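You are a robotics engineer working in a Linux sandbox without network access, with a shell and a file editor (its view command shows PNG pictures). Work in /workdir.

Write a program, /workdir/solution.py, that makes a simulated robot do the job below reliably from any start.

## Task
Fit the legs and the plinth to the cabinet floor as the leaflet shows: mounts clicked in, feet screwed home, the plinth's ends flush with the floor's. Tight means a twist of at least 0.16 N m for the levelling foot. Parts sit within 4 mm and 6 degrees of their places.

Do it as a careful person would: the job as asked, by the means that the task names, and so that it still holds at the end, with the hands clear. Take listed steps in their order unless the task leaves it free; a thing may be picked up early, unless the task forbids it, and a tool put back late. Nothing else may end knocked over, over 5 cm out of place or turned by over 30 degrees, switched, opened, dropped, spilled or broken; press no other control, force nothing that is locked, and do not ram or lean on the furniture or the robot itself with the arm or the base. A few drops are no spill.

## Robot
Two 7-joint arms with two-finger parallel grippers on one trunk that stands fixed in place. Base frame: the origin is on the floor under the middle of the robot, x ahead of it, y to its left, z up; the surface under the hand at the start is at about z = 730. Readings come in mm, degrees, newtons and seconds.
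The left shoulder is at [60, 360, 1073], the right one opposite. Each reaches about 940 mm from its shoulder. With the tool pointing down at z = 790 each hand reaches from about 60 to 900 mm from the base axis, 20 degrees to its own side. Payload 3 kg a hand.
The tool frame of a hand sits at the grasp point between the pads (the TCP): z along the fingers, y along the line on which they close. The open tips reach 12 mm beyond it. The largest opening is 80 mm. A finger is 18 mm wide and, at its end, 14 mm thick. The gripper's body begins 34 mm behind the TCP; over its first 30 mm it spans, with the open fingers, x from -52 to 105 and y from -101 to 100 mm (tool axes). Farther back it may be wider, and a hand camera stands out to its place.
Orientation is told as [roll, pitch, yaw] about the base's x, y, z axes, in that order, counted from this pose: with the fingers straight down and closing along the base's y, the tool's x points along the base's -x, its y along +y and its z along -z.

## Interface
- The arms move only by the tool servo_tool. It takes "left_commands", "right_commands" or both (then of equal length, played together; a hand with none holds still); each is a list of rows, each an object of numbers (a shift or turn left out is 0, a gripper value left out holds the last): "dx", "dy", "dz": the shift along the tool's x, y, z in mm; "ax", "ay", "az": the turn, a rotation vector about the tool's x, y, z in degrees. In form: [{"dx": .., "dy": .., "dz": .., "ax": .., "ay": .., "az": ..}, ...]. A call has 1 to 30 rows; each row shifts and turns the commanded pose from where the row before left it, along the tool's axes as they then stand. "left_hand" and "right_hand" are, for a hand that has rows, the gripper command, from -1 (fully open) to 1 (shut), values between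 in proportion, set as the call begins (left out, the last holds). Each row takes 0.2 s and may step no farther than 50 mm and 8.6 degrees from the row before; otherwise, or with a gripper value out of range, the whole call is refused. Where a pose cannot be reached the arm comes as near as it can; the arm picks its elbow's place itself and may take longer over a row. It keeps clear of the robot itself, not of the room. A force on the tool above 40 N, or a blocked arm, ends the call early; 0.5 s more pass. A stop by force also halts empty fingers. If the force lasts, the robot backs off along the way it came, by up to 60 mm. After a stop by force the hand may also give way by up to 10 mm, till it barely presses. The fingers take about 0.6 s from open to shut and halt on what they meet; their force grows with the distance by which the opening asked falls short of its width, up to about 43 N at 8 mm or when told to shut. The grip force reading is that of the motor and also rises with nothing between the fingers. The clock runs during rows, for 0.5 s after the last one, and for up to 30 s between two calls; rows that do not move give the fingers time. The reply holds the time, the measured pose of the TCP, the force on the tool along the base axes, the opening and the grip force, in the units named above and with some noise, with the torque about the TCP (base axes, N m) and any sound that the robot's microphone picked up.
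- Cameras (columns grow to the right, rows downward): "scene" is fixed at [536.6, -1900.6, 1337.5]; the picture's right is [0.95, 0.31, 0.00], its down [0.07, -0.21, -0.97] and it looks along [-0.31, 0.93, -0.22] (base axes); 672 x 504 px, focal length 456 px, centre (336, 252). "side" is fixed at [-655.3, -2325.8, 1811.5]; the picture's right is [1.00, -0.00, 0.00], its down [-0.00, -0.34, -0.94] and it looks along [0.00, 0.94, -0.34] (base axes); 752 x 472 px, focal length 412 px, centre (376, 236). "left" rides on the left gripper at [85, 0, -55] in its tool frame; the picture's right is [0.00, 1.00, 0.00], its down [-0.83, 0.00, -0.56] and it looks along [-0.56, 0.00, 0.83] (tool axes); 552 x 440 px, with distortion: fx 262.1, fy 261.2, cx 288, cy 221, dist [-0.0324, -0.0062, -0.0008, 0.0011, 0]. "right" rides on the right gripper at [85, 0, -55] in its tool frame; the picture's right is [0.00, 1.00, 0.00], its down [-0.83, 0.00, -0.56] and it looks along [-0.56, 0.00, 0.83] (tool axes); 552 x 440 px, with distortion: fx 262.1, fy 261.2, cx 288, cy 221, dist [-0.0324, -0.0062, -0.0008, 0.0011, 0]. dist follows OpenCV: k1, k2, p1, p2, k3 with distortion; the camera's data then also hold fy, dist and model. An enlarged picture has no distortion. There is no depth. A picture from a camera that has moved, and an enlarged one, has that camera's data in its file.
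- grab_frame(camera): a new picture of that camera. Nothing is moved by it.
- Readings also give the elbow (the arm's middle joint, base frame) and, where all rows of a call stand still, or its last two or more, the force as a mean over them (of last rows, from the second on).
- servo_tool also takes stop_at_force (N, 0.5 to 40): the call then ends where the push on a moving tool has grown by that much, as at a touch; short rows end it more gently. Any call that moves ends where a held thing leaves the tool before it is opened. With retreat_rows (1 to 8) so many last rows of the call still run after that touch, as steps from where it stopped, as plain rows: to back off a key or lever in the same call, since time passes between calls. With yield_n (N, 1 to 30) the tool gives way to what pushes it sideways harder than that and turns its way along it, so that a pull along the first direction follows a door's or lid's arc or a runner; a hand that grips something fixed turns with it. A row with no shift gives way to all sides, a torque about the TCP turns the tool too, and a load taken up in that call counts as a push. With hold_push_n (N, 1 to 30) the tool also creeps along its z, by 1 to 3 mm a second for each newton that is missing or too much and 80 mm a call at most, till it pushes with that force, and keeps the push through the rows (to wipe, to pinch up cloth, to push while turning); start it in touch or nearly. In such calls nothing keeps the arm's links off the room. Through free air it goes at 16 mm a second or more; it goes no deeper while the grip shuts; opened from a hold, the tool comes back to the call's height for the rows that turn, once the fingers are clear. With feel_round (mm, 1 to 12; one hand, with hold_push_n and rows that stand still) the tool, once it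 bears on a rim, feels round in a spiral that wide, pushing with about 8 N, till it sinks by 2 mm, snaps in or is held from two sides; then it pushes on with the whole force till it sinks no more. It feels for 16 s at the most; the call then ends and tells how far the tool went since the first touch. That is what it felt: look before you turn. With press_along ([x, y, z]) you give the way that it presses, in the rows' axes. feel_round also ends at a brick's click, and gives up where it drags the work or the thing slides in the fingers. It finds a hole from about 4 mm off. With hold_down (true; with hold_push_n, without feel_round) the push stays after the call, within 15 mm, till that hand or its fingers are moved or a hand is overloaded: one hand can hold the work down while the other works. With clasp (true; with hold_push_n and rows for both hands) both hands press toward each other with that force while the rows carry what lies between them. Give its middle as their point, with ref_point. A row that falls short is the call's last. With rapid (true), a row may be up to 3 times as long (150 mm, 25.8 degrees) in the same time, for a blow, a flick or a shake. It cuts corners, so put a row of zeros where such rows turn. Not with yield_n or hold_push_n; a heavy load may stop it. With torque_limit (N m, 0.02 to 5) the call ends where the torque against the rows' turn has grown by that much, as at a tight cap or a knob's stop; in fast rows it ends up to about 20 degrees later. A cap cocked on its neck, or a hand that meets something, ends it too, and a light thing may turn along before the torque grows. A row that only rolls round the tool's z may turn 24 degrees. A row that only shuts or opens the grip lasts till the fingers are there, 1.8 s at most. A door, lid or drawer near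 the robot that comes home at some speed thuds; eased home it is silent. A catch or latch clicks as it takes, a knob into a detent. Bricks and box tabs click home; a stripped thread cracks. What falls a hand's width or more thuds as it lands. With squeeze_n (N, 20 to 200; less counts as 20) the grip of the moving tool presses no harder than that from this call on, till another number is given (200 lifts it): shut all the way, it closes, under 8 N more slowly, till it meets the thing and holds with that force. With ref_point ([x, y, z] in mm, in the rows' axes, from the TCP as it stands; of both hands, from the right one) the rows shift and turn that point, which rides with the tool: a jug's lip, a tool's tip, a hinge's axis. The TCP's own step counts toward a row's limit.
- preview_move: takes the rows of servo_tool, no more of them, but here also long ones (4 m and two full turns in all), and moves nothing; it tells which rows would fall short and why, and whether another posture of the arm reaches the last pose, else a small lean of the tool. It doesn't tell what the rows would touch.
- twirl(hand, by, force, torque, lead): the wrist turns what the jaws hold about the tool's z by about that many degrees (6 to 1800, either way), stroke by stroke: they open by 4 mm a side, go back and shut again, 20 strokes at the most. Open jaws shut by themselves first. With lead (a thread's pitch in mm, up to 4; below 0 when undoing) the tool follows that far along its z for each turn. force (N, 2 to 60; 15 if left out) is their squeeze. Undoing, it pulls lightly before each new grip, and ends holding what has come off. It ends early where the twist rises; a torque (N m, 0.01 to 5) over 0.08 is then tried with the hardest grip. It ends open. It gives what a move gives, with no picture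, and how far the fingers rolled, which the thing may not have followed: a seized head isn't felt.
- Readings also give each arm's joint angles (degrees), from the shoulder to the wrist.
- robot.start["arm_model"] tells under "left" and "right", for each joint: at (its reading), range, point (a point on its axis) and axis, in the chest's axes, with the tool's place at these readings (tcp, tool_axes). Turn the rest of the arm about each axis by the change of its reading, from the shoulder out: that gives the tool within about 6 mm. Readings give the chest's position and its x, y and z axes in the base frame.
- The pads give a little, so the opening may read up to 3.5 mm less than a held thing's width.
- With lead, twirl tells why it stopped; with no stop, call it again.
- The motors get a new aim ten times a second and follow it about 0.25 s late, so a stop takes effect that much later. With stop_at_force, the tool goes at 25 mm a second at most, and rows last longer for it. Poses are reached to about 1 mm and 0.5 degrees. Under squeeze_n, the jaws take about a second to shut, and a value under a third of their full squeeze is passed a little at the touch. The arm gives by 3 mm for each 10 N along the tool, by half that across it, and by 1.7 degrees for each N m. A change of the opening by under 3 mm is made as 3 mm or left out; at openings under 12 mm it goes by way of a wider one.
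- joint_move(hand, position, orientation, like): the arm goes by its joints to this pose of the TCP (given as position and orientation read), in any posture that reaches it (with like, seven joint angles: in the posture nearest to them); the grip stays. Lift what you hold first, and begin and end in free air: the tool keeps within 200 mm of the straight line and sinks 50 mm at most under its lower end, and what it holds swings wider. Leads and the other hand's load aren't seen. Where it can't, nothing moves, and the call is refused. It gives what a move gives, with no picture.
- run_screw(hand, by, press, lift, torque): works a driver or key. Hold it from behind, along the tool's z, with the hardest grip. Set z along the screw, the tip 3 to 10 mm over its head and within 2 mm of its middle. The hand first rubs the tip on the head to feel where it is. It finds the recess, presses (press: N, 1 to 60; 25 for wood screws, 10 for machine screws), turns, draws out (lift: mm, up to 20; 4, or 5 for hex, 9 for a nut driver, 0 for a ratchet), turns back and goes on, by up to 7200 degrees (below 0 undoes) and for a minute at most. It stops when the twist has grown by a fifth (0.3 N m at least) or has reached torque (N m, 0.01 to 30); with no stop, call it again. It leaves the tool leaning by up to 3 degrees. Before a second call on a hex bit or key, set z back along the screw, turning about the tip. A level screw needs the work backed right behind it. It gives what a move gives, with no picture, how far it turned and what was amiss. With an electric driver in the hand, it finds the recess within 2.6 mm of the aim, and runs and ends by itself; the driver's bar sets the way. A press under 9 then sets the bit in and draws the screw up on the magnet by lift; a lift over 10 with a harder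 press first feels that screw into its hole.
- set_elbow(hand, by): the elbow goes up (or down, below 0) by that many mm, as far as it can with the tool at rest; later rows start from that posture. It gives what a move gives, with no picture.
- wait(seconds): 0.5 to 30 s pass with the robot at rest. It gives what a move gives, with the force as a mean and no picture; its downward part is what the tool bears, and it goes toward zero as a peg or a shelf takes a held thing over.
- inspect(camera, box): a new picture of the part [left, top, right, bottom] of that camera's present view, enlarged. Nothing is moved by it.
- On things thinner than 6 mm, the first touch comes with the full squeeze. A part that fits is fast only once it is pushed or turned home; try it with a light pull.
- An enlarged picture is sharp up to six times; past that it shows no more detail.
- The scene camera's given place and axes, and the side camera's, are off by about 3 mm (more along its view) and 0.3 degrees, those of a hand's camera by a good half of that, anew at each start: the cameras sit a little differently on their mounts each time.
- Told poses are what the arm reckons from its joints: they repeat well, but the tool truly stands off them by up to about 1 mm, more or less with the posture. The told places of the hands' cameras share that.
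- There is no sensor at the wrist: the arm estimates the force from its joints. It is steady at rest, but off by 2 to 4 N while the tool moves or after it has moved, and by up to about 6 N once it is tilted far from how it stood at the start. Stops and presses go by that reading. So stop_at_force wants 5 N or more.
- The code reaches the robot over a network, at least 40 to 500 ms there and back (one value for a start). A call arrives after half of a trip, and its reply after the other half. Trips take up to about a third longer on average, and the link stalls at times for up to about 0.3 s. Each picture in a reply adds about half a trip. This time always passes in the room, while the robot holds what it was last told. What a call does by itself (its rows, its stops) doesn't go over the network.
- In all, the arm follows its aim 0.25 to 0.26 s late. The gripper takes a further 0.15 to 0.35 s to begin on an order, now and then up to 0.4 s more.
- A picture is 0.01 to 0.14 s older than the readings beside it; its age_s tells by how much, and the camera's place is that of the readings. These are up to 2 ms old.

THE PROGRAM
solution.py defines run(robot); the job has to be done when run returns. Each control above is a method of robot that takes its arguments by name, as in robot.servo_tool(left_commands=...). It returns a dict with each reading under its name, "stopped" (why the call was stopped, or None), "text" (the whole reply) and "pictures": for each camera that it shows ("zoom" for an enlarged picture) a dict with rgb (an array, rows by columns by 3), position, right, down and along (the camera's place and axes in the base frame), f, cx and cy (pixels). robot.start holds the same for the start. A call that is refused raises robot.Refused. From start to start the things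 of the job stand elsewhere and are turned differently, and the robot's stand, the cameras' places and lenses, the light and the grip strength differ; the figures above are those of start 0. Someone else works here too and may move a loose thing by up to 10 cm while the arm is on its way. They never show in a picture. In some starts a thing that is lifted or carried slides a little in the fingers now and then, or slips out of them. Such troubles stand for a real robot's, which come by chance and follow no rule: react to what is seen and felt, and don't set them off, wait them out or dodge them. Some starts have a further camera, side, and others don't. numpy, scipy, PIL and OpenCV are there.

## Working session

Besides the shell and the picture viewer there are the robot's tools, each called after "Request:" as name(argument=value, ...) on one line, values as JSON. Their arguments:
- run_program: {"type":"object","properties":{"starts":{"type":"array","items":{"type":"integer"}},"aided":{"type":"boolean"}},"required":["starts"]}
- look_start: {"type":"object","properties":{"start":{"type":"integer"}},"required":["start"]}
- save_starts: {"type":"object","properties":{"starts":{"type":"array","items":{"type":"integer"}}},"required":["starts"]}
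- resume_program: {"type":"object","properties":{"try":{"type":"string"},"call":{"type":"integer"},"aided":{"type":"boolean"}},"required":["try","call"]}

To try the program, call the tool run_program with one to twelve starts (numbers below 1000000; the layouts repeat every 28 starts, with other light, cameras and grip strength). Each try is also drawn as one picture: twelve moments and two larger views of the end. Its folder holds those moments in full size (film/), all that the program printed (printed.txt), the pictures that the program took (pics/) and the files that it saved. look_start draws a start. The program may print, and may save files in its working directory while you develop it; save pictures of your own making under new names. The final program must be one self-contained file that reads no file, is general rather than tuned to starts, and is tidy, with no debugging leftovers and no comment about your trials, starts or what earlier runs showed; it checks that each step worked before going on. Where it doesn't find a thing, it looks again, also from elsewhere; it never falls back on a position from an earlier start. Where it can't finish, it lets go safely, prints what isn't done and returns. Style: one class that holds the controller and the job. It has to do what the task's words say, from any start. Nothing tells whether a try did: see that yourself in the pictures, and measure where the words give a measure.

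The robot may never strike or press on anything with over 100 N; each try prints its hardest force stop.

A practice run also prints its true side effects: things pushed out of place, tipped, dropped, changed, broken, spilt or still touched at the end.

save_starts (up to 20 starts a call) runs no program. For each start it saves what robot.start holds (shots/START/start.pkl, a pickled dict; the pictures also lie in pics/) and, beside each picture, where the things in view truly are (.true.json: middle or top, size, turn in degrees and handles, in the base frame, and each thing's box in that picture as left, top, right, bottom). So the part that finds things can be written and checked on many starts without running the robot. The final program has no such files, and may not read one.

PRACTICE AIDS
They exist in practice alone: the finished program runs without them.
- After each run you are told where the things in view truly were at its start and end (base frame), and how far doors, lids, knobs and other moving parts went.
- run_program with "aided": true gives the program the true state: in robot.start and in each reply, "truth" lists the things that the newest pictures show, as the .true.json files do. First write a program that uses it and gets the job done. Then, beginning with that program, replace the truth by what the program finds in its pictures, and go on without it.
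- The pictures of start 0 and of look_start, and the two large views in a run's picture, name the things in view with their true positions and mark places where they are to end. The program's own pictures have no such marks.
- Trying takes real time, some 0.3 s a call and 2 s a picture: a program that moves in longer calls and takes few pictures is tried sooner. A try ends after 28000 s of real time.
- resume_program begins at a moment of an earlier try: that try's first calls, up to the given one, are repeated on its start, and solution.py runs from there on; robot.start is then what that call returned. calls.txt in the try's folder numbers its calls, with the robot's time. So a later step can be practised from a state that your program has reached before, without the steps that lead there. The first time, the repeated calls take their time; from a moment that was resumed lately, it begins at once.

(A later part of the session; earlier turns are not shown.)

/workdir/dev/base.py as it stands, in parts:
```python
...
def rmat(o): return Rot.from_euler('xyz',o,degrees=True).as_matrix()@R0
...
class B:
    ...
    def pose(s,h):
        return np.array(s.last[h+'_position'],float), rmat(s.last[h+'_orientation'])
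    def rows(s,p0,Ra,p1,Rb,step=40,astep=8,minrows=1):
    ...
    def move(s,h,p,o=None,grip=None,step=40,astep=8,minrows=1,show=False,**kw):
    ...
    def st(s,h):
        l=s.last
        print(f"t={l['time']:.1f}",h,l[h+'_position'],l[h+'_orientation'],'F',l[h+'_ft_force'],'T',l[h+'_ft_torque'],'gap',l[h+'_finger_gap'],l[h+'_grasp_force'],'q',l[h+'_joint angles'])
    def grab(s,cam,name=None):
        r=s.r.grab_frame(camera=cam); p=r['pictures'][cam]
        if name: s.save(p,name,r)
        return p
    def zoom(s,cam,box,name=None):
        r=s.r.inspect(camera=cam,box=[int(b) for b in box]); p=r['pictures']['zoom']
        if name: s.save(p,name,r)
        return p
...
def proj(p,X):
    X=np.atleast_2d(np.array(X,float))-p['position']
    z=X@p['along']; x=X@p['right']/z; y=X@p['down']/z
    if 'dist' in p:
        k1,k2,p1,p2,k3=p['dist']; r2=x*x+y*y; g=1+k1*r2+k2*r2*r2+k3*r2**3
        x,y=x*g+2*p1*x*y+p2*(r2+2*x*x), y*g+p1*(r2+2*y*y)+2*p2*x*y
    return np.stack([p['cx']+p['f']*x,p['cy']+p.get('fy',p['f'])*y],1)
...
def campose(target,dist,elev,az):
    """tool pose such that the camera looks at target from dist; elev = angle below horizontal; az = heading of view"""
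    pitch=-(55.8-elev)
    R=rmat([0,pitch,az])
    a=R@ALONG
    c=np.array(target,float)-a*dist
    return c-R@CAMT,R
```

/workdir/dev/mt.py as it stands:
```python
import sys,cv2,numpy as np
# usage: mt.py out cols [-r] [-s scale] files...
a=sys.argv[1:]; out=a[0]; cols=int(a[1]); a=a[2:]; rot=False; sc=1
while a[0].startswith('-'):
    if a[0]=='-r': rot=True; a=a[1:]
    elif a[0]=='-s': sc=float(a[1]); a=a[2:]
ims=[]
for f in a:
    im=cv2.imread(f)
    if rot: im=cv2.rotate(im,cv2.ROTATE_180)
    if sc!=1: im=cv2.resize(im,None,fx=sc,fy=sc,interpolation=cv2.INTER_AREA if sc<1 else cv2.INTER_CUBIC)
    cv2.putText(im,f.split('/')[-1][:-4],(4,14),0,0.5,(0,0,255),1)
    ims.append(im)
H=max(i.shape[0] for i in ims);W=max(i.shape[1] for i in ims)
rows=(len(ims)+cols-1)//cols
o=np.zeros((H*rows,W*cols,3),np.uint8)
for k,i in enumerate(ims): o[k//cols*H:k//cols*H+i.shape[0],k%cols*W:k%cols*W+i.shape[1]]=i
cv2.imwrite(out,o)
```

View /tmp/m1.png

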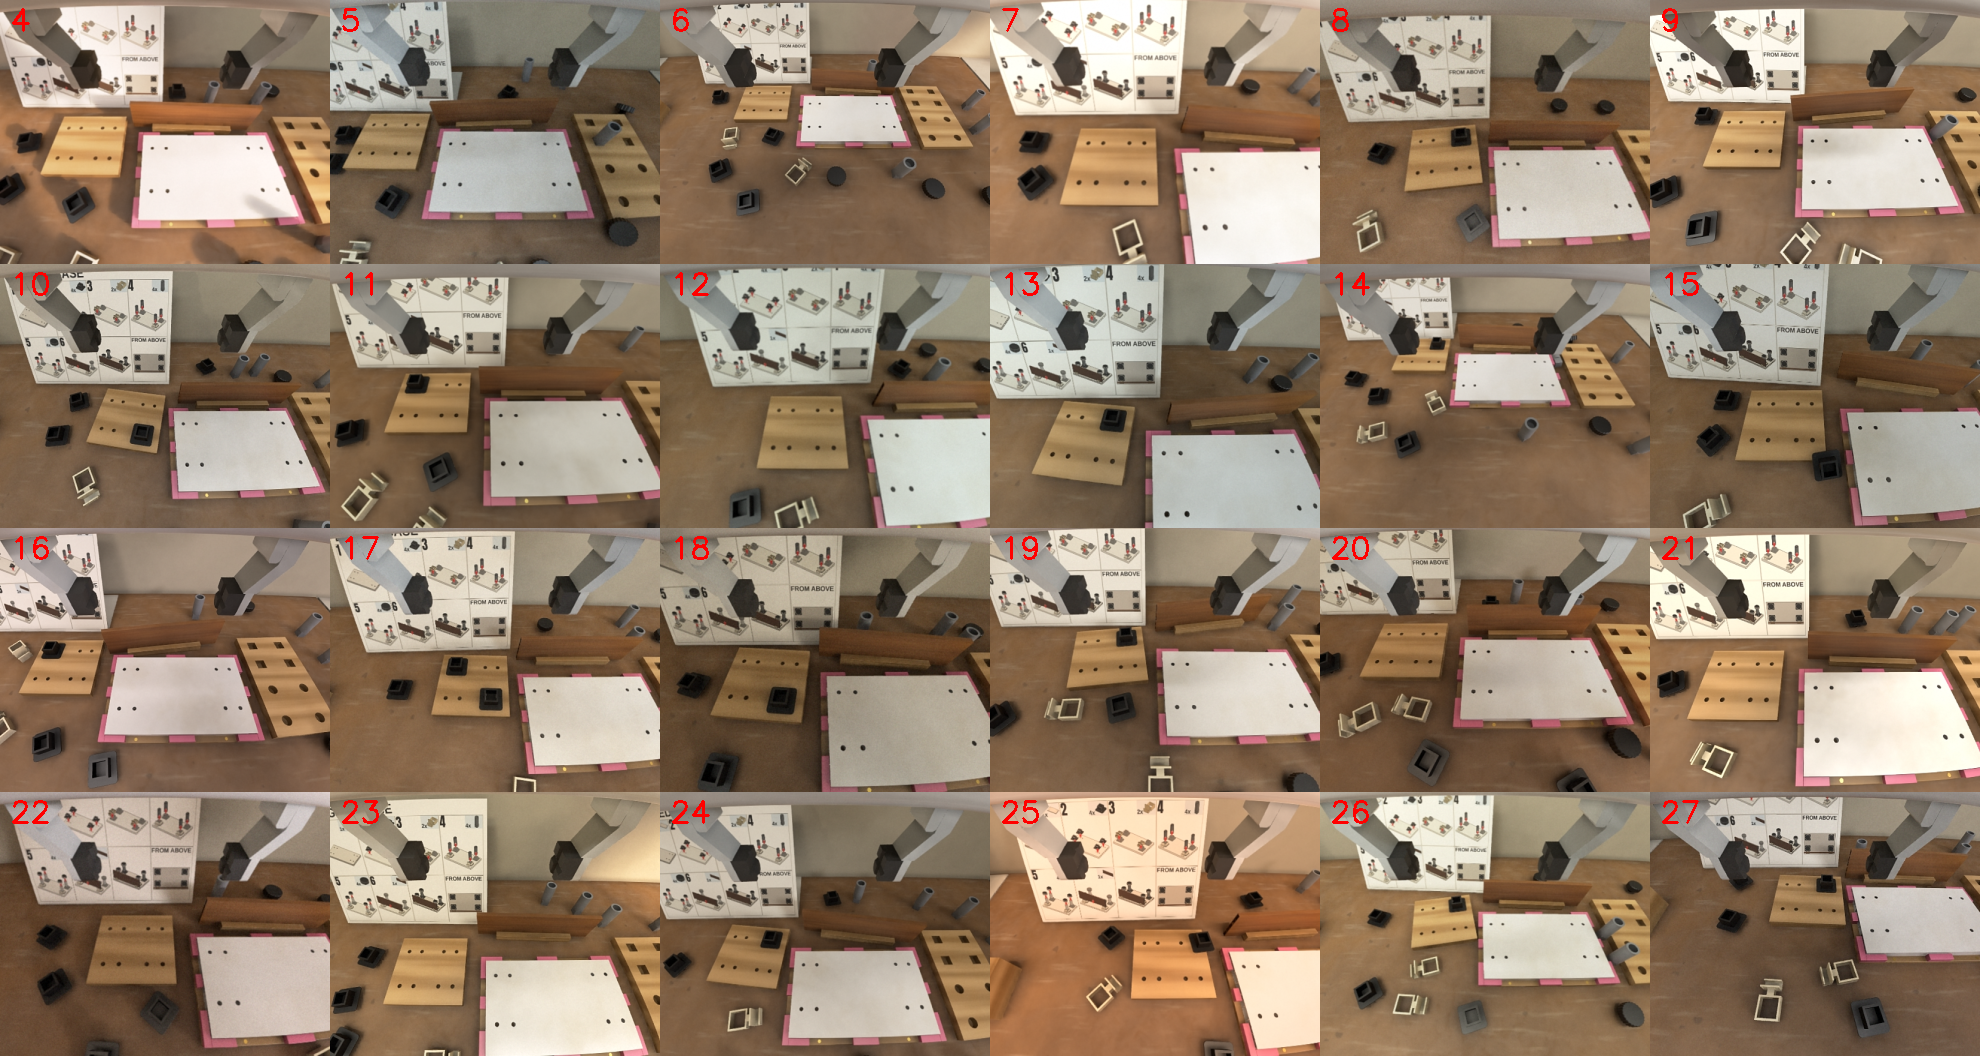

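```bash
cd /workdir
cat > dev/e1.py <<'E'
def run(robot):
    b=B(robot)
    def grip(h,g,**kw):
        b.last=robot.servo_tool(**{h+'_commands':[{}]*5,h+'_hand':g},**kw); b.st(h)
    def shot(cam,t,name,half):
        pic=b.grab(cam); u,v=proj(pic,t)[0]; b.zoom(cam,[u-half,v-half*0.8,u+half,v+half*0.8],name)
    def show(h,o,name,dz):
        sg=1 if h=='left' else -1
        T=np.array([500,sg*60,1000.])
        p,R=campose(T-[0,0,dz],300,0,sg*90); b.move(o,[500,-sg*300,1050],[0,0,0]); b.move(o,p,R)
        b.move(h,T,[0,0,0]); shot(o,T-[0,0,dz],name+'0',50)
        b.move(h,T,[0,0,-90*sg]); shot(o,T-[0,0,dz],name+'90',50)
        b.move(h,T,[0,0,0]); b.move(o,[500,-sg*300,1050],[0,0,0])
        b.grab(h,name+'hand'); shot(h,T-[0,0,dz],name+'handz',110)
    def pick(h,o,c,z,yaw,name,dz):
        b.move(h,[c[0],c[1],900],[0,0,yaw],grip=-1); b.move(h,[c[0],c[1],z],[0,0,yaw],step=20); grip(h,1)
        b.move(h,[c[0],c[1],900],[0,0,yaw],step=20)
        show(h,o,name,dz)
        b.move(h,[c[0],c[1],900],[0,0,yaw]); b.move(h,[c[0],c[1],z+0.5],[0,0,yaw],step=15); grip(h,-1)
        b.move(h,[c[0],c[1],900],[0,0,yaw],step=20)
    pick('left','right',[576,581],760,-27+90,'mount',10)
    pick('left','right',[471,469+0],752,-12,'clip',5)
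    b.move('left',[500,300,1050],[0,0,0])
    pick('right','left',[528,-266],753,0,'foot',8)
    pick('right','left',[634,-33],800,0,'leg',30)
    b.move('left',[500,300,1050],[0,0,0])
    b.move('right',[600,-360,1000],[0,0,90]);b.move('right',[600,-360,1000],[0,0,179])
    for tilt in (0,20,30,40):
      for d in (790,800,850,860,870,875,880,885,890):
        if (tilt==0)!=(d<=800): continue
        p0,Ra=b.pose('right'); Rb=Rot.from_euler('y',-tilt,degrees=True).as_matrix()@rmat([0,0,180])
        rows=b.rows(p0,Ra,np.array([60+d,-360,752.]),Rb)
        print(tilt,d,robot.preview_move(right_commands=rows)['text'][:300])
E
cat dev/base.py dev/e1.py > solution.py
```

```text
(no output)
```

Request:
run_program(starts=[0])

```text
start 0: the program ran to its end; ended at 158 s after 111 calls; force stops 0; side effects: none; picture: runs/006_start0/film.png
truly, at the start (base frame, mm): cabinet leg middle [787.0, -51.0, 769.0], turned -41.0 degrees; cabinet leg middle [831.0, 137.0, 769.0], turned 18.0 degrees; cabinet leg middle [634.0, -33.0, 769.0], turned 106.0 degrees; cabinet leg middle [891.0, -49.0, 769.0], turned -10.0 degrees; plinth clip middle [471.0, 469.0, 747.0], turned -102.0 degrees; plinth clip middle [392.0, 269.0, 747.0], turned 45.0 degrees; plinth board middle [727.0, 181.0, 778.0], turned -90.0 degrees; leg mount middle [576.0, 581.0, 747.0], turned -27.0 degrees; levelling foot middle [876.0, -164.0, 744.0], turned 160.0 degrees; leg mount middle [403.0, 183.0, 747.0], turned 175.0 degrees; levelling foot middle [357.0, -242.0, 744.0], turned 48.0 degrees; leg mount middle [399.0, 384.0, 747.0], turned -74.0 degrees; levelling foot middle [528.0, -266.0, 744.0], turned -128.0 degrees; leg mount middle [688.0, 608.0, 747.0], turned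 121.0 degrees; levelling foot middle [419.0, -105.0, 744.0], turned 150.0 degrees; leg board middle [611.0, -125.0, 740.0], turned -90.0 degrees
truly, at the end (base frame, mm): cabinet leg middle [787.0, -51.0, 769.0], turned -41.0 degrees; cabinet leg middle [831.0, 137.0, 769.0], turned 18.0 degrees; cabinet leg middle [635.0, -32.0, 769.0], turned 104.0 degrees; cabinet leg middle [891.0, -49.0, 769.0], turned -10.0 degrees; plinth clip middle [394.0, 465.0, 747.0], turned -101.0 degrees; plinth clip middle [392.0, 269.0, 747.0], turned 45.0 degrees; plinth board middle [727.0, 181.0, 778.0], turned -90.0 degrees; leg mount middle [576.0, 581.0, 747.0], turned -27.0 degrees; levelling foot middle [876.0, -164.0, 744.0], turned 160.0 degrees; leg mount middle [403.0, 183.0, 747.0], turned 175.0 degrees; levelling foot middle [357.0, -242.0, 744.0], turned 48.0 degrees; leg mount middle [399.0, 384.0, 747.0], turned -74.0 degrees; levelling foot middle [527.0, -265.0, 745.0], turned -127.0 degrees; leg mount middle [688.0, 608.0, 747.0], turned 121.0 degrees; levelling foot middle [419.0, -105.0, 744.0], turned 150.0 degrees; cabinet floor middle [586.0, 150.0, 747.0], turned -90.0 degrees
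[-0.19, -0.13, 0.04] gap 79.6 0.0 q [21.9, 31.7, 8.6, 101.4, -6.0, 47.6, 33.4]
t=149.5 left [499.8, 299.9, 1049.9] [-0.2, 0.1, 0.1] F [-0.7, -0.4, -0.8] T [-0.2, 0.04, -0.2] gap 79.6 0.0 q [1.0, -16.5, 6.5, 139.7, 2.5, 56.7, 5.9]
t=152.6 right [599.0, -359.3, 1000.1] [0.1, -0.2, 90.0] F [1.5, 0.8, 1.0] T [0.12, -0.02, 0.05] gap 79.6 0.1 q [-10.6, 3.3, 10.7, 125.6, -0.6, 51.2, -89.6]
t=155.6 right [600.2, -360.5, 999.8] [0.4, 0.1, 179.1] F [-0.4, -0.8, 0.4] T [0.15, -0.11, -0.12] gap 79.6 0.0 q [-12.5, 3.5, 12.7, 125.4, -1.5, 51.1, -178.0]
0 790 every row is in reach
0 800 every row is in reach
20 850 every row is in reach
20 860 right hand would fall short: row 11 (row 11: the arm is stretched; short by 6.0 mm and 0.0 degrees; no clear posture reaches the last pose from here)
20 870 right hand would fall short: row 11 (row 11: the arm is stretched; short by 18.0 mm and 1.0 degrees; no clear posture reaches the last pose from here)
20 875 right hand would fall short: row 11 (row 11: the arm is stretched; short by 24.0 mm and 1.0 degrees; no clear posture reaches the last pose from here)
20 880 right hand would fall short: row 11 (row 11: the arm is stretched; short by 30.0 mm and 1.0 degrees; no clear posture reaches the last pose from here)
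20 885 right hand would fall short: row 11 (row 11: the arm is stretched; short by 36.0 mm and 2.0 degrees; no clear posture reaches the last pose from here)
20 890 right hand would fall short: row 10, 11 (row 10: the arm is stretched; short by 3.0 mm and 0.0 degrees; no clear posture reaches the last pose from here)
30 850 every row is in reach
30 860 every row is in reach
30 870 every row is in reach
30 875 every row is in reach
30 880 right hand would fall short: row 11 (row 11: the arm is stretched; short by 6.0 mm and 0.0 degrees; no clear posture reaches the last pose from here)
30 885 right hand would fall short: row 11 (row 11: the arm is stretched; short by 12.0 mm and 1.0 degrees; no clear posture reaches the last pose from here)
30 890 right hand would fall short: row 11 (row 11: the arm is stretched; short by 19.0 mm and 1.0 degrees; no clear posture reaches the last pose from here)
40 850 every row is in reach
40 860 every row is in reach
40 870 every row is in reach
40 875 every row is in reach
40 880 every row is in reach
40 885 every row is in reach
40 890 right hand would fall short: row 11 (row 11: the arm is stretched; short by 5.0 mm and 0.0 degrees; no clear posture reaches the last pose from here)
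```

```bash
cd /workdir; R=runs/006_start0; grep -E "gap [0-7][0-8]?\.|gap [0-6]" $R/printed.txt | cut -c1-130 | awk 'NR%9==1'; python3 dev/mt.py /tmp/m.png 3 -r $R/{mount0,mount90,mounthandz,foot0,leg0,leg90,clip0,foothandz,leghandz}.png
```

```text
t=7.0 left [577.1, 580.6, 760.4] [0.1, -0.1, 62.9] F [-0.5, -1.0, 0.3] T [-0.11, -0.1, -0.27] gap 29.2 42.4 q [-14.1, 34.7, -7.9, 
t=56.8 left [501.3, 60.2, 999.1] [-0.1, -0.1, 0.0] F [-2.4, 0.0, -0.7] T [-0.04, -0.15, -0.09] gap 0.0 33.2 q [12.9, 2.6, 21.4, 12
t=100.5 right [499.5, -59.2, 1000.5] [-0.1, -0.1, 0.5] F [0.9, -0.4, 1.9] T [0.06, 0.12, 0.11] gap 46.6 43.2 q [19.4, 2.3, 15.1, 1
t=143.5 right [635.4, -32.0, 808.6] [0.1, -0.2, -0.1] F [-4.6, 0.1, 16.7] T [-0.19, -0.11, 0.21] gap 27.4 43.5 q [22.8, 40.6, 7.5,
```

View /tmp/m.png

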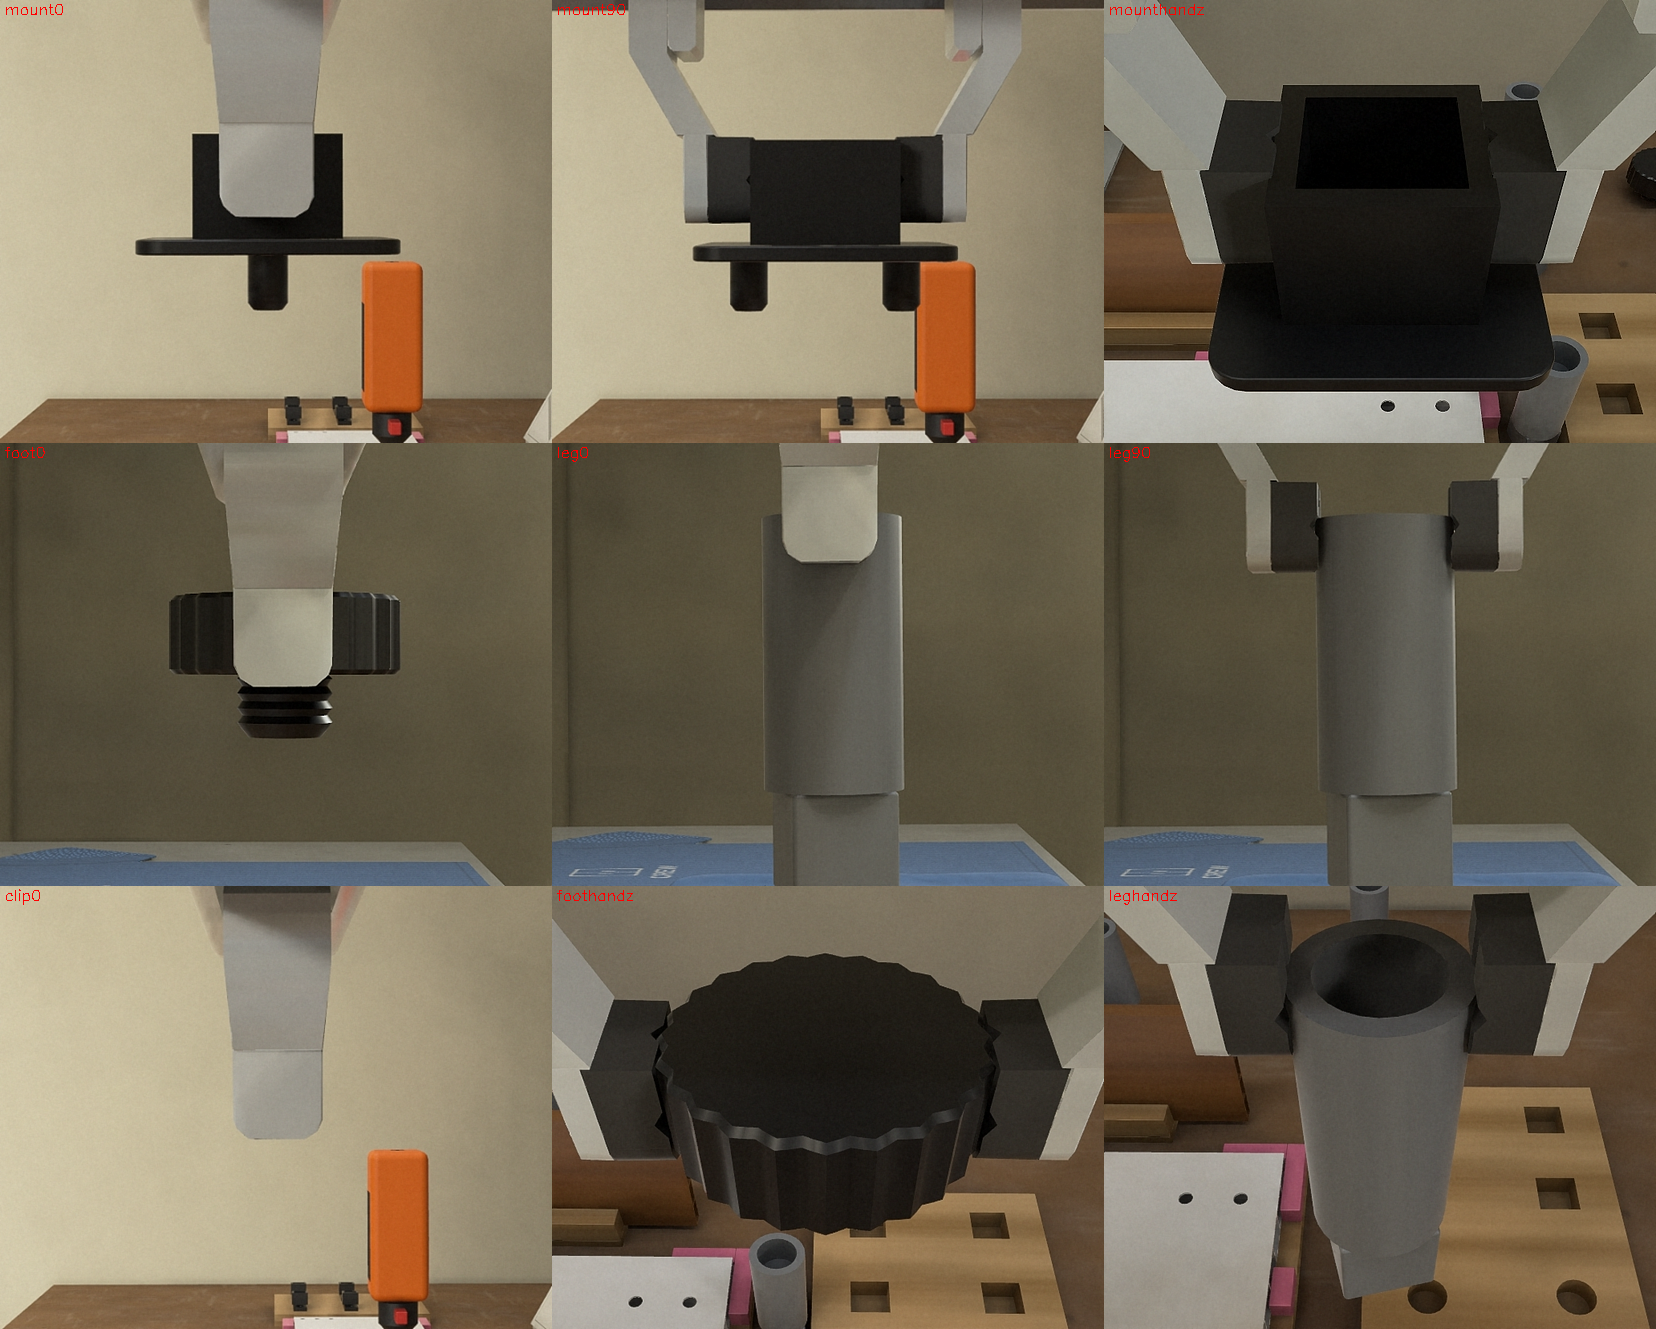

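```bash
cd /workdir
cat > dev/p1_geom.py <<'E'
"""Fits leg mounts, plinth clips, legs, levelling feet and the plinth to a cabinet floor.

Lengths are in mm and poses are 4x4 matrices in the robot's base frame.
"""
from types import SimpleNamespace as Record

import cv2
import numpy as np
from scipy import ndimage
from scipy.spatial import cKDTree
from scipy.spatial.transform import Rotation

X, Y, Z = np.eye(3)


# ---------------------------------------------------------------- poses

def turn(axis, degrees):
    return Rotation.from_rotvec(np.radians(degrees) * np.asarray(axis, float)).as_matrix()


def pose(rotation=np.eye(3), position=(0, 0, 0)):
    out = np.eye(4)
    out[:3, :3], out[:3, 3] = rotation, position
    return out


def inverse(frame):
    return pose(frame[:3, :3].T, -frame[:3, :3].T @ frame[:3, 3])


def apply(frame, points):
    return np.asarray(points, float) @ frame[:3, :3].T + frame[:3, 3]


def shifted(frame, by):
    return pose(frame[:3, :3], frame[:3, 3] + by)


def unit(vector):
    return vector / np.maximum(np.linalg.norm(vector, axis=-1, keepdims=True), 1e-9)


def turn_between(first, second):
    """Rotation vector (degrees, base axes) from one pose's orientation to another's."""
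    return Rotation.from_matrix(second[:3, :3] @ first[:3, :3].T).as_rotvec(degrees=True)


def distance(first, second):
    return float(np.linalg.norm(first[:3, 3] - second[:3, 3]))


def lean(frame):
    """Degrees between a pose's z axis and straight up."""
    return float(np.degrees(np.arccos(np.clip(frame[2, 2], -1, 1))))


def heading(vector):
    return float(np.degrees(np.arctan2(vector[1], vector[0])))


def wrapped(degrees, period=360):
    return (degrees + period / 2) % period - period / 2


# ---------------------------------------------------------------- shapes

def circle(radius, x=0.0, y=0.0, sides=32):
    angles = np.arange(sides) * 2 * np.pi / sides
    return np.c_[x + radius * np.cos(angles), y + radius * np.sin(angles)]


def rectangle(x0, x1, y0, y1):
    return np.array([[x0, y0], [x1, y0], [x1, y1], [x0, y1]], float)


def square(side):
    return rectangle(-side / 2, side / 2, -side / 2, side / 2)


def rounded_square(side, radius):
    angles = np.radians(np.linspace(0, 90, 5))
    corner = side / 2 - radius + radius * np.c_[np.cos(angles), np.sin(angles)]
    return np.vstack([corner @ turn(Z, 90 * k)[:2, :2].T for k in range(4)])


def prism(outline, bottom, top, holes=(), soft=False):
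    """An upright convex prism with holes in its top. Soft edges only count as outlines."""
    along = unit(np.roll(outline, -1, 0) - outline)
    walls = np.c_[along[:, 1], -along[:, 0], np.zeros(len(outline))]
    lower, upper = (np.c_[outline, np.full(len(outline), z)] for z in (bottom, top))
    edges = []
    for i in range(len(outline)):
        j = (i + 1) % len(outline)
        edges.append((upper[i], upper[j], Z, walls[i], soft))
        edges.append((lower[i], lower[j], -Z, walls[i], True))
        edges.append((lower[j], upper[j], walls[i], walls[j], soft or len(outline) > 4))
    for hole in holes:
        rim = np.c_[hole, np.full(len(hole), top)]
        for a, b in zip(rim, np.roll(rim, -1, 0)):
            edges.append((a, b, Z, np.cross(Z, unit(b - a)), soft))
    offsets = np.r_[(walls * lower).sum(1), top, -bottom]
    return Record(corners=np.vstack([lower, upper]), normals=np.vstack([walls, Z, -Z]), offsets=offsets, edges=edges)


def shape(*solids, spacing=2.0):
    """Solids joined to one body, with points along its edges for matching and over its skin for clearance."""
    rows, skin = [], []
    for solid in solids:
        for a, b, face, other, outline_only in solid.edges:
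            count = max(1, int(np.linalg.norm(b - a) / spacing + 0.37))
            for share in (np.arange(count) + 0.5) / count:
                rows.append(np.r_[a + share * (b - a), unit(b - a), face, other, outline_only])
        skin.append(solid.corners)
    rows = np.array(rows)
    skin = np.vstack(skin + [rows[:, :3]])
    skin = skin[np.unique(np.round(skin / 4), axis=0, return_index=True)[1]]
    corners = np.vstack([solid.corners for solid in solids])
    return Record(solids=solids, points=rows[:, :3], tangents=rows[:, 3:6], faces=rows[:, 6:9], others=rows[:, 9:12],
                  outline_only=rows[:, 12] > 0, skin=skin, corners=corners,
                  middle=(corners.min(0) + corners.max(0)) / 2)


def hidden(solids, points, eye, grow=-0.1):
    """Which points lie behind or inside the solids, seen from the eye."""
    out = np.zeros(len(points), bool)
    for solid in solids:
        outside = points @ solid.normals.T - (solid.offsets + grow)
        rate = (eye - points) @ solid.normals.T
        crossing = -outside / np.where(np.abs(rate) < 1e-9, 1e-9, rate)
        enters = np.where(rate < -1e-9, crossing, 0).max(1).clip(0)
        leaves = np.where(rate < -1e-9, 1, crossing).min(1).clip(None, 1)
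        out |= enters < leaves
    return out


# ---------------------------------------------------------------- pictures

def make_view(picture, correction=np.eye(4)):
    """A picture with its camera's pose (x right, y down, z along) and what stands in front of it."""
    axes = Rotation.from_matrix(np.c_[picture["right"], picture["down"], picture["along"]]).as_matrix()
    rgb = np.asarray(picture["rgb"])
    return Record(rgb=rgb, pose=pose(axes, picture["position"]) @ correction,
                  focal=np.array([picture["f"], picture.get("fy", picture["f"])]),
                  centre=np.array([picture["cx"], picture["cy"]]) - PIXEL_MIDDLE,
                  distortion=np.array(picture.get("dist", np.zeros(5)), float),
                  size=np.array(rgb.shape[1::-1]), blurred={}, blockers=[])


PIXEL_MIDDLE = 0.5


def project(view, points):
    local = apply(inverse(view.pose), np.atleast_2d(points))
    x, y = (local[:, :2] / np.maximum(local[:, 2:], 1.0)).clip(-2, 2).T
    k1, k2, p1, p2, k3 = view.distortion
    r2 = x * x + y * y
    radial = 1 + r2.clip(0, 2.5) * (k1 + r2.clip(0, 2.5) * (k2 + r2.clip(0, 2.5) * k3))
    bent = np.c_[x * radial + 2 * p1 * x * y + p2 * (r2 + 2 * x * x), y * radial + p1 * (r2 + 2 * y * y) + 2 * p2 * x * y]
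    return bent * view.focal + view.centre


def on_plane(view, pixels, height):
    """Where the rays through these pixels meet a level plane."""
    flat = (np.atleast_2d(pixels).astype(float) - view.centre) / view.focal
    flat = cv2.undistortPoints(flat[:, None], np.eye(3), view.distortion)[:, 0]
    rays = np.c_[flat, np.ones(len(flat))] @ view.pose[:3, :3].T
    return view.pose[:3, 3] + rays * ((height - view.pose[2, 3]) / np.minimum(rays[:, 2:], -1e-3))


def in_picture(view, pixels, border=2):
    return ((pixels >= border) & (pixels <= view.size - 1 - border)).all(1)


def blocked(view, points):
    out = np.zeros(len(points), bool)
    for body, at in view.blockers:
        back = inverse(at)
        out |= hidden(body.solids, apply(back, points), apply(back, view.pose[:3, 3]), grow=0.6)
    return out


def log_image(view, step=1):
    if step not in view.blurred:
        view.blurred[step] = np.log(cv2.GaussianBlur(view.rgb.astype(np.float32), (0, 0), 0.8 * step) + 14)
    return view.blurred[step]


def sample(image, pixels):
    return cv2.remap(image, pixels.astype(np.float32), None, cv2.INTER_LINEAR, borderMode=cv2.BORDER_REPLICATE)


def match_edges(view, body, at, reach):
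    """For the body's visible edge points: how far (mm, across the edge) the picture shows an edge, and how clearly."""
    eye = apply(inverse(at), view.pose[:3, 3])
    facing, other = (((eye - body.points) * normals).sum(1) > 0 for normals in (body.faces, body.others))
    index = np.flatnonzero(np.where(body.outline_only, facing ^ other, facing | other))
    index = index[in_picture(view, project(view, apply(at, body.points[index])), 3)]
    index = index[~hidden(body.solids, body.points[index], eye)]
    index = index[~blocked(view, apply(at, body.points[index]))]
    if len(index) < 3:
        return None
    points, tangents = apply(at, body.points[index]), body.tangents[index] @ at[:3, :3].T
    across = unit(np.cross(points - view.pose[:3, 3], tangents))
    pixels = project(view, points)
    along = unit(project(view, points + 0.1 * tangents) - pixels)
    normal = along[:, ::-1] * [1, -1]
    scale = ((project(view, points + 0.1 * across) - pixels) * normal).sum(1) / 0.1
    normal, scale = normal * np.sign(scale)[:, None], np.abs(scale).clip(1e-3)
    span = max(reach * np.median(scale), 2.0)
    step = 1 if span < 12 else 2 if span < 26 else 4
    offsets = np.arange(-int(span / step) - 3, int(span / step) + 4) * step
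    lines = pixels[:, None] + offsets[None, :, None] * normal[:, None]
    profile = sum(sample(log_image(view, step), lines + k * step * along[:, None]) for k in (-1.5, 0, 1.5)) / 3
    slope = np.linalg.norm(profile[:, 2:] - profile[:, :-2], axis=2) / np.sqrt(3)
    before, here, after = slope[:, :-2], slope[:, 1:-1], slope[:, 2:]
    merit = (here >= before) * (here >= after) * here / (here + 0.12) * np.exp(-(offsets[2:-2] / span) ** 2)
    rows, best = np.arange(len(index)), merit.argmax(1)
    before, here, after = before[rows, best], here[rows, best], after[rows, best]
    peak = offsets[2:-2][best] + step * (0.5 * (after - before) / np.maximum(2 * here - before - after, 1e-6)).clip(-1, 1)
    return Record(index=index, points=points, across=across, miss=peak / scale, grain=1 / np.median(scale),
                  clarity=here ** 2 / (here ** 2 + 0.045 ** 2) * (merit[rows, best] > 0))


def edge_terms(found, about, reach):
    """Rows, residuals and robust weights of the least squares problem for a small turn about a point and a shift."""
    rows = np.c_[np.cross(found.points - about, found.across) * np.pi / 180, found.across]
    spread = max(reach / 3, 0.6 * found.grain)
    weight = found.clarity / (1 + (found.miss / spread) ** 2) ** 2 / max(spread, 0.3) ** 2
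    return rows, found.miss, weight


def fit_pose(views, body, start, slack, reaches=(4, 3, 2, 2, 1.2, 0.8, 0.6), axes=np.eye(3)):
    """Moves a body till its edges lie on the pictures'. Slack: expected error of the start about and along the axes."""
    at, about = start, apply(start, body.middle)
    both = np.kron(np.eye(2), axes)
    prior = both @ np.diag(1 / np.square(slack)) @ both.T
    for reach in reaches:
        centre = apply(at, body.middle)
        matrix, vector = prior.copy(), -prior @ np.r_[turn_between(start, at), centre - about]
        for view in views:
            found = match_edges(view, body, at, reach)
            if found:
                rows, miss, weight = edge_terms(found, centre, reach)
                matrix += (rows.T * weight) @ rows
                vector += (rows.T * weight) @ miss
        step = np.linalg.solve(matrix, vector)
        rotation = Rotation.from_rotvec(step[:3], degrees=True).as_matrix() @ at[:3, :3]
        at = pose(rotation, centre + step[3:] - rotation @ body.middle)
    return at


def edge_score(views, body, at, within=0.6):
    """The share of the body's visible edges that the pictures confirm."""
    marks = []
    for view in views:
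        found = match_edges(view, body, at, 1.5 * within)
        if found:
            marks.append(found.clarity * np.exp(-(found.miss / max(within, found.grain)) ** 2))
    marks = np.concatenate(marks or [[]])
    return float(marks.sum() / max(len(marks), 25))
E
cat > dev/vt.py <<'E'
import sys,pickle; sys.path.insert(0,'/workdir/dev')
from p1_geom import *
import p1_geom as G
def lv(f): return make_view(pickle.load(open(f+'.pkl','rb')))
def overlay(view,body,at,reach=1.0,im=None,gain=1.0):
    im=(np.clip((view.rgb/255.)**0.6*255*gain,0,255)).astype(np.uint8)[:,:,::-1].copy() if im is None else im
    f=match_edges(view,body,at,reach)
    if f:
        for p,m,c in zip(project(view,f.points),f.miss,f.clarity):
            col=(0,255,0) if abs(m)<max(0.3,f.grain) and c>0.4 else (0,0,255) if c>0.4 else (255,128,0)
            cv2.circle(im,(int(p[0]*16),int(p[1]*16)),16,col,-1,cv2.LINE_AA,4)
    return im
def sheet(ims,cols,out,sc=1):
    H=max(i.shape[0] for i in ims);W=max(i.shape[1] for i in ims); rows=(len(ims)+cols-1)//cols
    o=np.zeros((H*rows,W*cols,3),np.uint8)
    for k,i in enumerate(ims): o[k//cols*H:k//cols*H+i.shape[0],k%cols*W:k%cols*W+i.shape[1]]=i
    if sc!=1: o=cv2.resize(o,None,fx=sc,fy=sc,interpolation=cv2.INTER_AREA)
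    cv2.imwrite(out,o)
def fitdims(make,d,free,views,poses,reaches=(2,1.5,1,1,.7,.7,.5,.5),share=None):
    """per-view pose + shared dims"""
    d=dict(d); poses=list(poses)
    for reach in reaches:
        b=make(**d); der=[]
        for k in free:
            e=dict(d); e[k]+=1e-4; der.append((make(**e).points-b.points)/1e-4)
        n=len(free)+6*len(views); A=np.eye(n)*0.05; g=np.zeros(n)
        for i,(v,T) in enumerate(zip(views,poses)):
            f=match_edges(v,b,T,reach); c=apply(T,b.middle); r,m,w=edge_terms(f,c,reach)
            J=np.zeros((len(m),n)); J[:,len(free)+6*i:len(free)+6*i+6]=r
            for k,dd in enumerate(der): J[:,k]=((dd[f.index]@T[:3,:3].T)*f.across).sum(1)
            A+=(J.T*w)@J; g+=(J.T*w)@m
        s=np.linalg.solve(A,g)
        for k,x in zip(free,s): d[k]+=x
        for i,T in enumerate(poses):
            st=s[len(free)+6*i:len(free)+6*i+6]; c=apply(T,b.middle); R=Rotation.from_rotvec(st[:3],degrees=True).as_matrix()@T[:3,:3]
            poses[i]=pose(R,c+st[3:]-R@b.middle)
    return {k:round(float(v),2) for k,v in d.items()},poses
def ps(T): return f"{np.round(T[:3,3],2)} yaw {heading(T[:3,0]):.2f} lean {lean(T):.2f}"
E
cat > /tmp/t1.py <<'E'
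import sys; sys.path.insert(0,'/workdir/dev')
from vt import *
R4='/workdir/runs/004_start0/';R6='/workdir/runs/006_start0/'
ims=[]
def clip(o=37,i=31,h=17,nw=7,b0=26,b1=29,bw=16,bh=34,f0=41,f1=44,fh=16,ch=3):
    return shape(prism(square(o),0,h,[square(i)]),prism(rectangle(o/2-1,b0+1,-nw,nw),0,h-.01,soft=True),prism(rectangle(b0,b1,-bw,bw),0,bh,soft=True),
      prism(rectangle(f0,f1,-bw,bw),0,fh,soft=True),prism(rectangle(b1-1,f0+1,-bw,bw),0,ch,soft=True))
d=dict(o=37,i=31,h=17,nw=7,b0=26,b1=29,bw=16,bh=34,f0=41,f1=44,fh=16,ch=3)
V=[lv(R4+'clip'+k) for k in 'ABCD']
Rz=turn(Z,-102-90); T=pose(Rz,np.array([471,469,730])-Rz@[13.5,0,0])
P=[fit_pose([v],clip(**d),T,[1,1,10,5,5,2]) for v in V]
d,P=fitdims(clip,d,[k for k in d if k!='o'],V,P); print(d); [print(ps(p)) for p in P]
ims+=[overlay(v,clip(**d),p) for v,p in zip(V,P)]
def mount(pl=52,r=6,t=3,s=30,i=22,h=24,pg=16,pr=4,pn=11):
    return shape(prism(rounded_square(pl,r),0,t,soft=True),prism(square(s),t,h,[square(i)]),prism(circle(pr,pg,0,12),-pn,0,soft=True),prism(circle(pr,-pg,0,12),-pn,0,soft=True))
d=dict(pl=52,r=6,t=3,s=30,i=22,h=24,pg=16,pr=4,pn=11)
V=[lv(R4+'mount'+k) for k in 'AB']; T=pose(turn(Z,-27),[576,581,741])
P=[fit_pose([v],mount(**d),T,[1,1,10,5,5,2]) for v in V]
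for k,yaw in (('mount0',90),('mount90',0),('mounthandz',90)):
    V.append(lv(R6+k)); P.append(fit_pose([V[-1]],mount(**d),pose(turn(Z,yaw),[500,60,980.6]),[2,2,2,3,3,3]))
d,P=fitdims(mount,d,['r','t','s','i','h','pg','pr','pn'],V,P); print(d); [print(ps(p)) for p in P]
ims+=[overlay(v,mount(**d),p) for v,p in zip(V,P)]
sheet(ims,3,'/tmp/m.png')
E
python3 /tmp/t1.py
```

```text
{'o': 37.0, 'i': 30.63, 'h': 17.74, 'nw': 6.01, 'b0': 25.81, 'b1': 31.23, 'bw': 15.65, 'bh': 33.09, 'f0': 42.49, 'f1': 44.86, 'fh': 17.44, 'ch': 3.14}
[483.31 465.32 733.16] yaw 167.69 lean 0.13
[482.07 465.15 732.35] yaw 167.60 lean 0.18
[481.46 467.09 732.45] yaw 167.64 lean 0.17
[483.54 464.04 732.6 ] yaw 167.58 lean 0.04
{'pl': 52.0, 'r': 5.65, 't': 2.74, 's': 30.18, 'i': 22.67, 'h': 24.06, 'pg': 16.0, 'pr': 3.81, 'pn': 10.39}
[576.65 580.   740.66] yaw -27.49 lean 0.10
[577.5 579.9 740.2] yaw -27.57 lean 0.09
[499.32  64.7  979.83] yaw 89.23 lean 1.43
[500.19  61.97 981.47] yaw -0.06 lean 1.36
[500.54  59.6  979.85] yaw 90.00 lean 0.20
```

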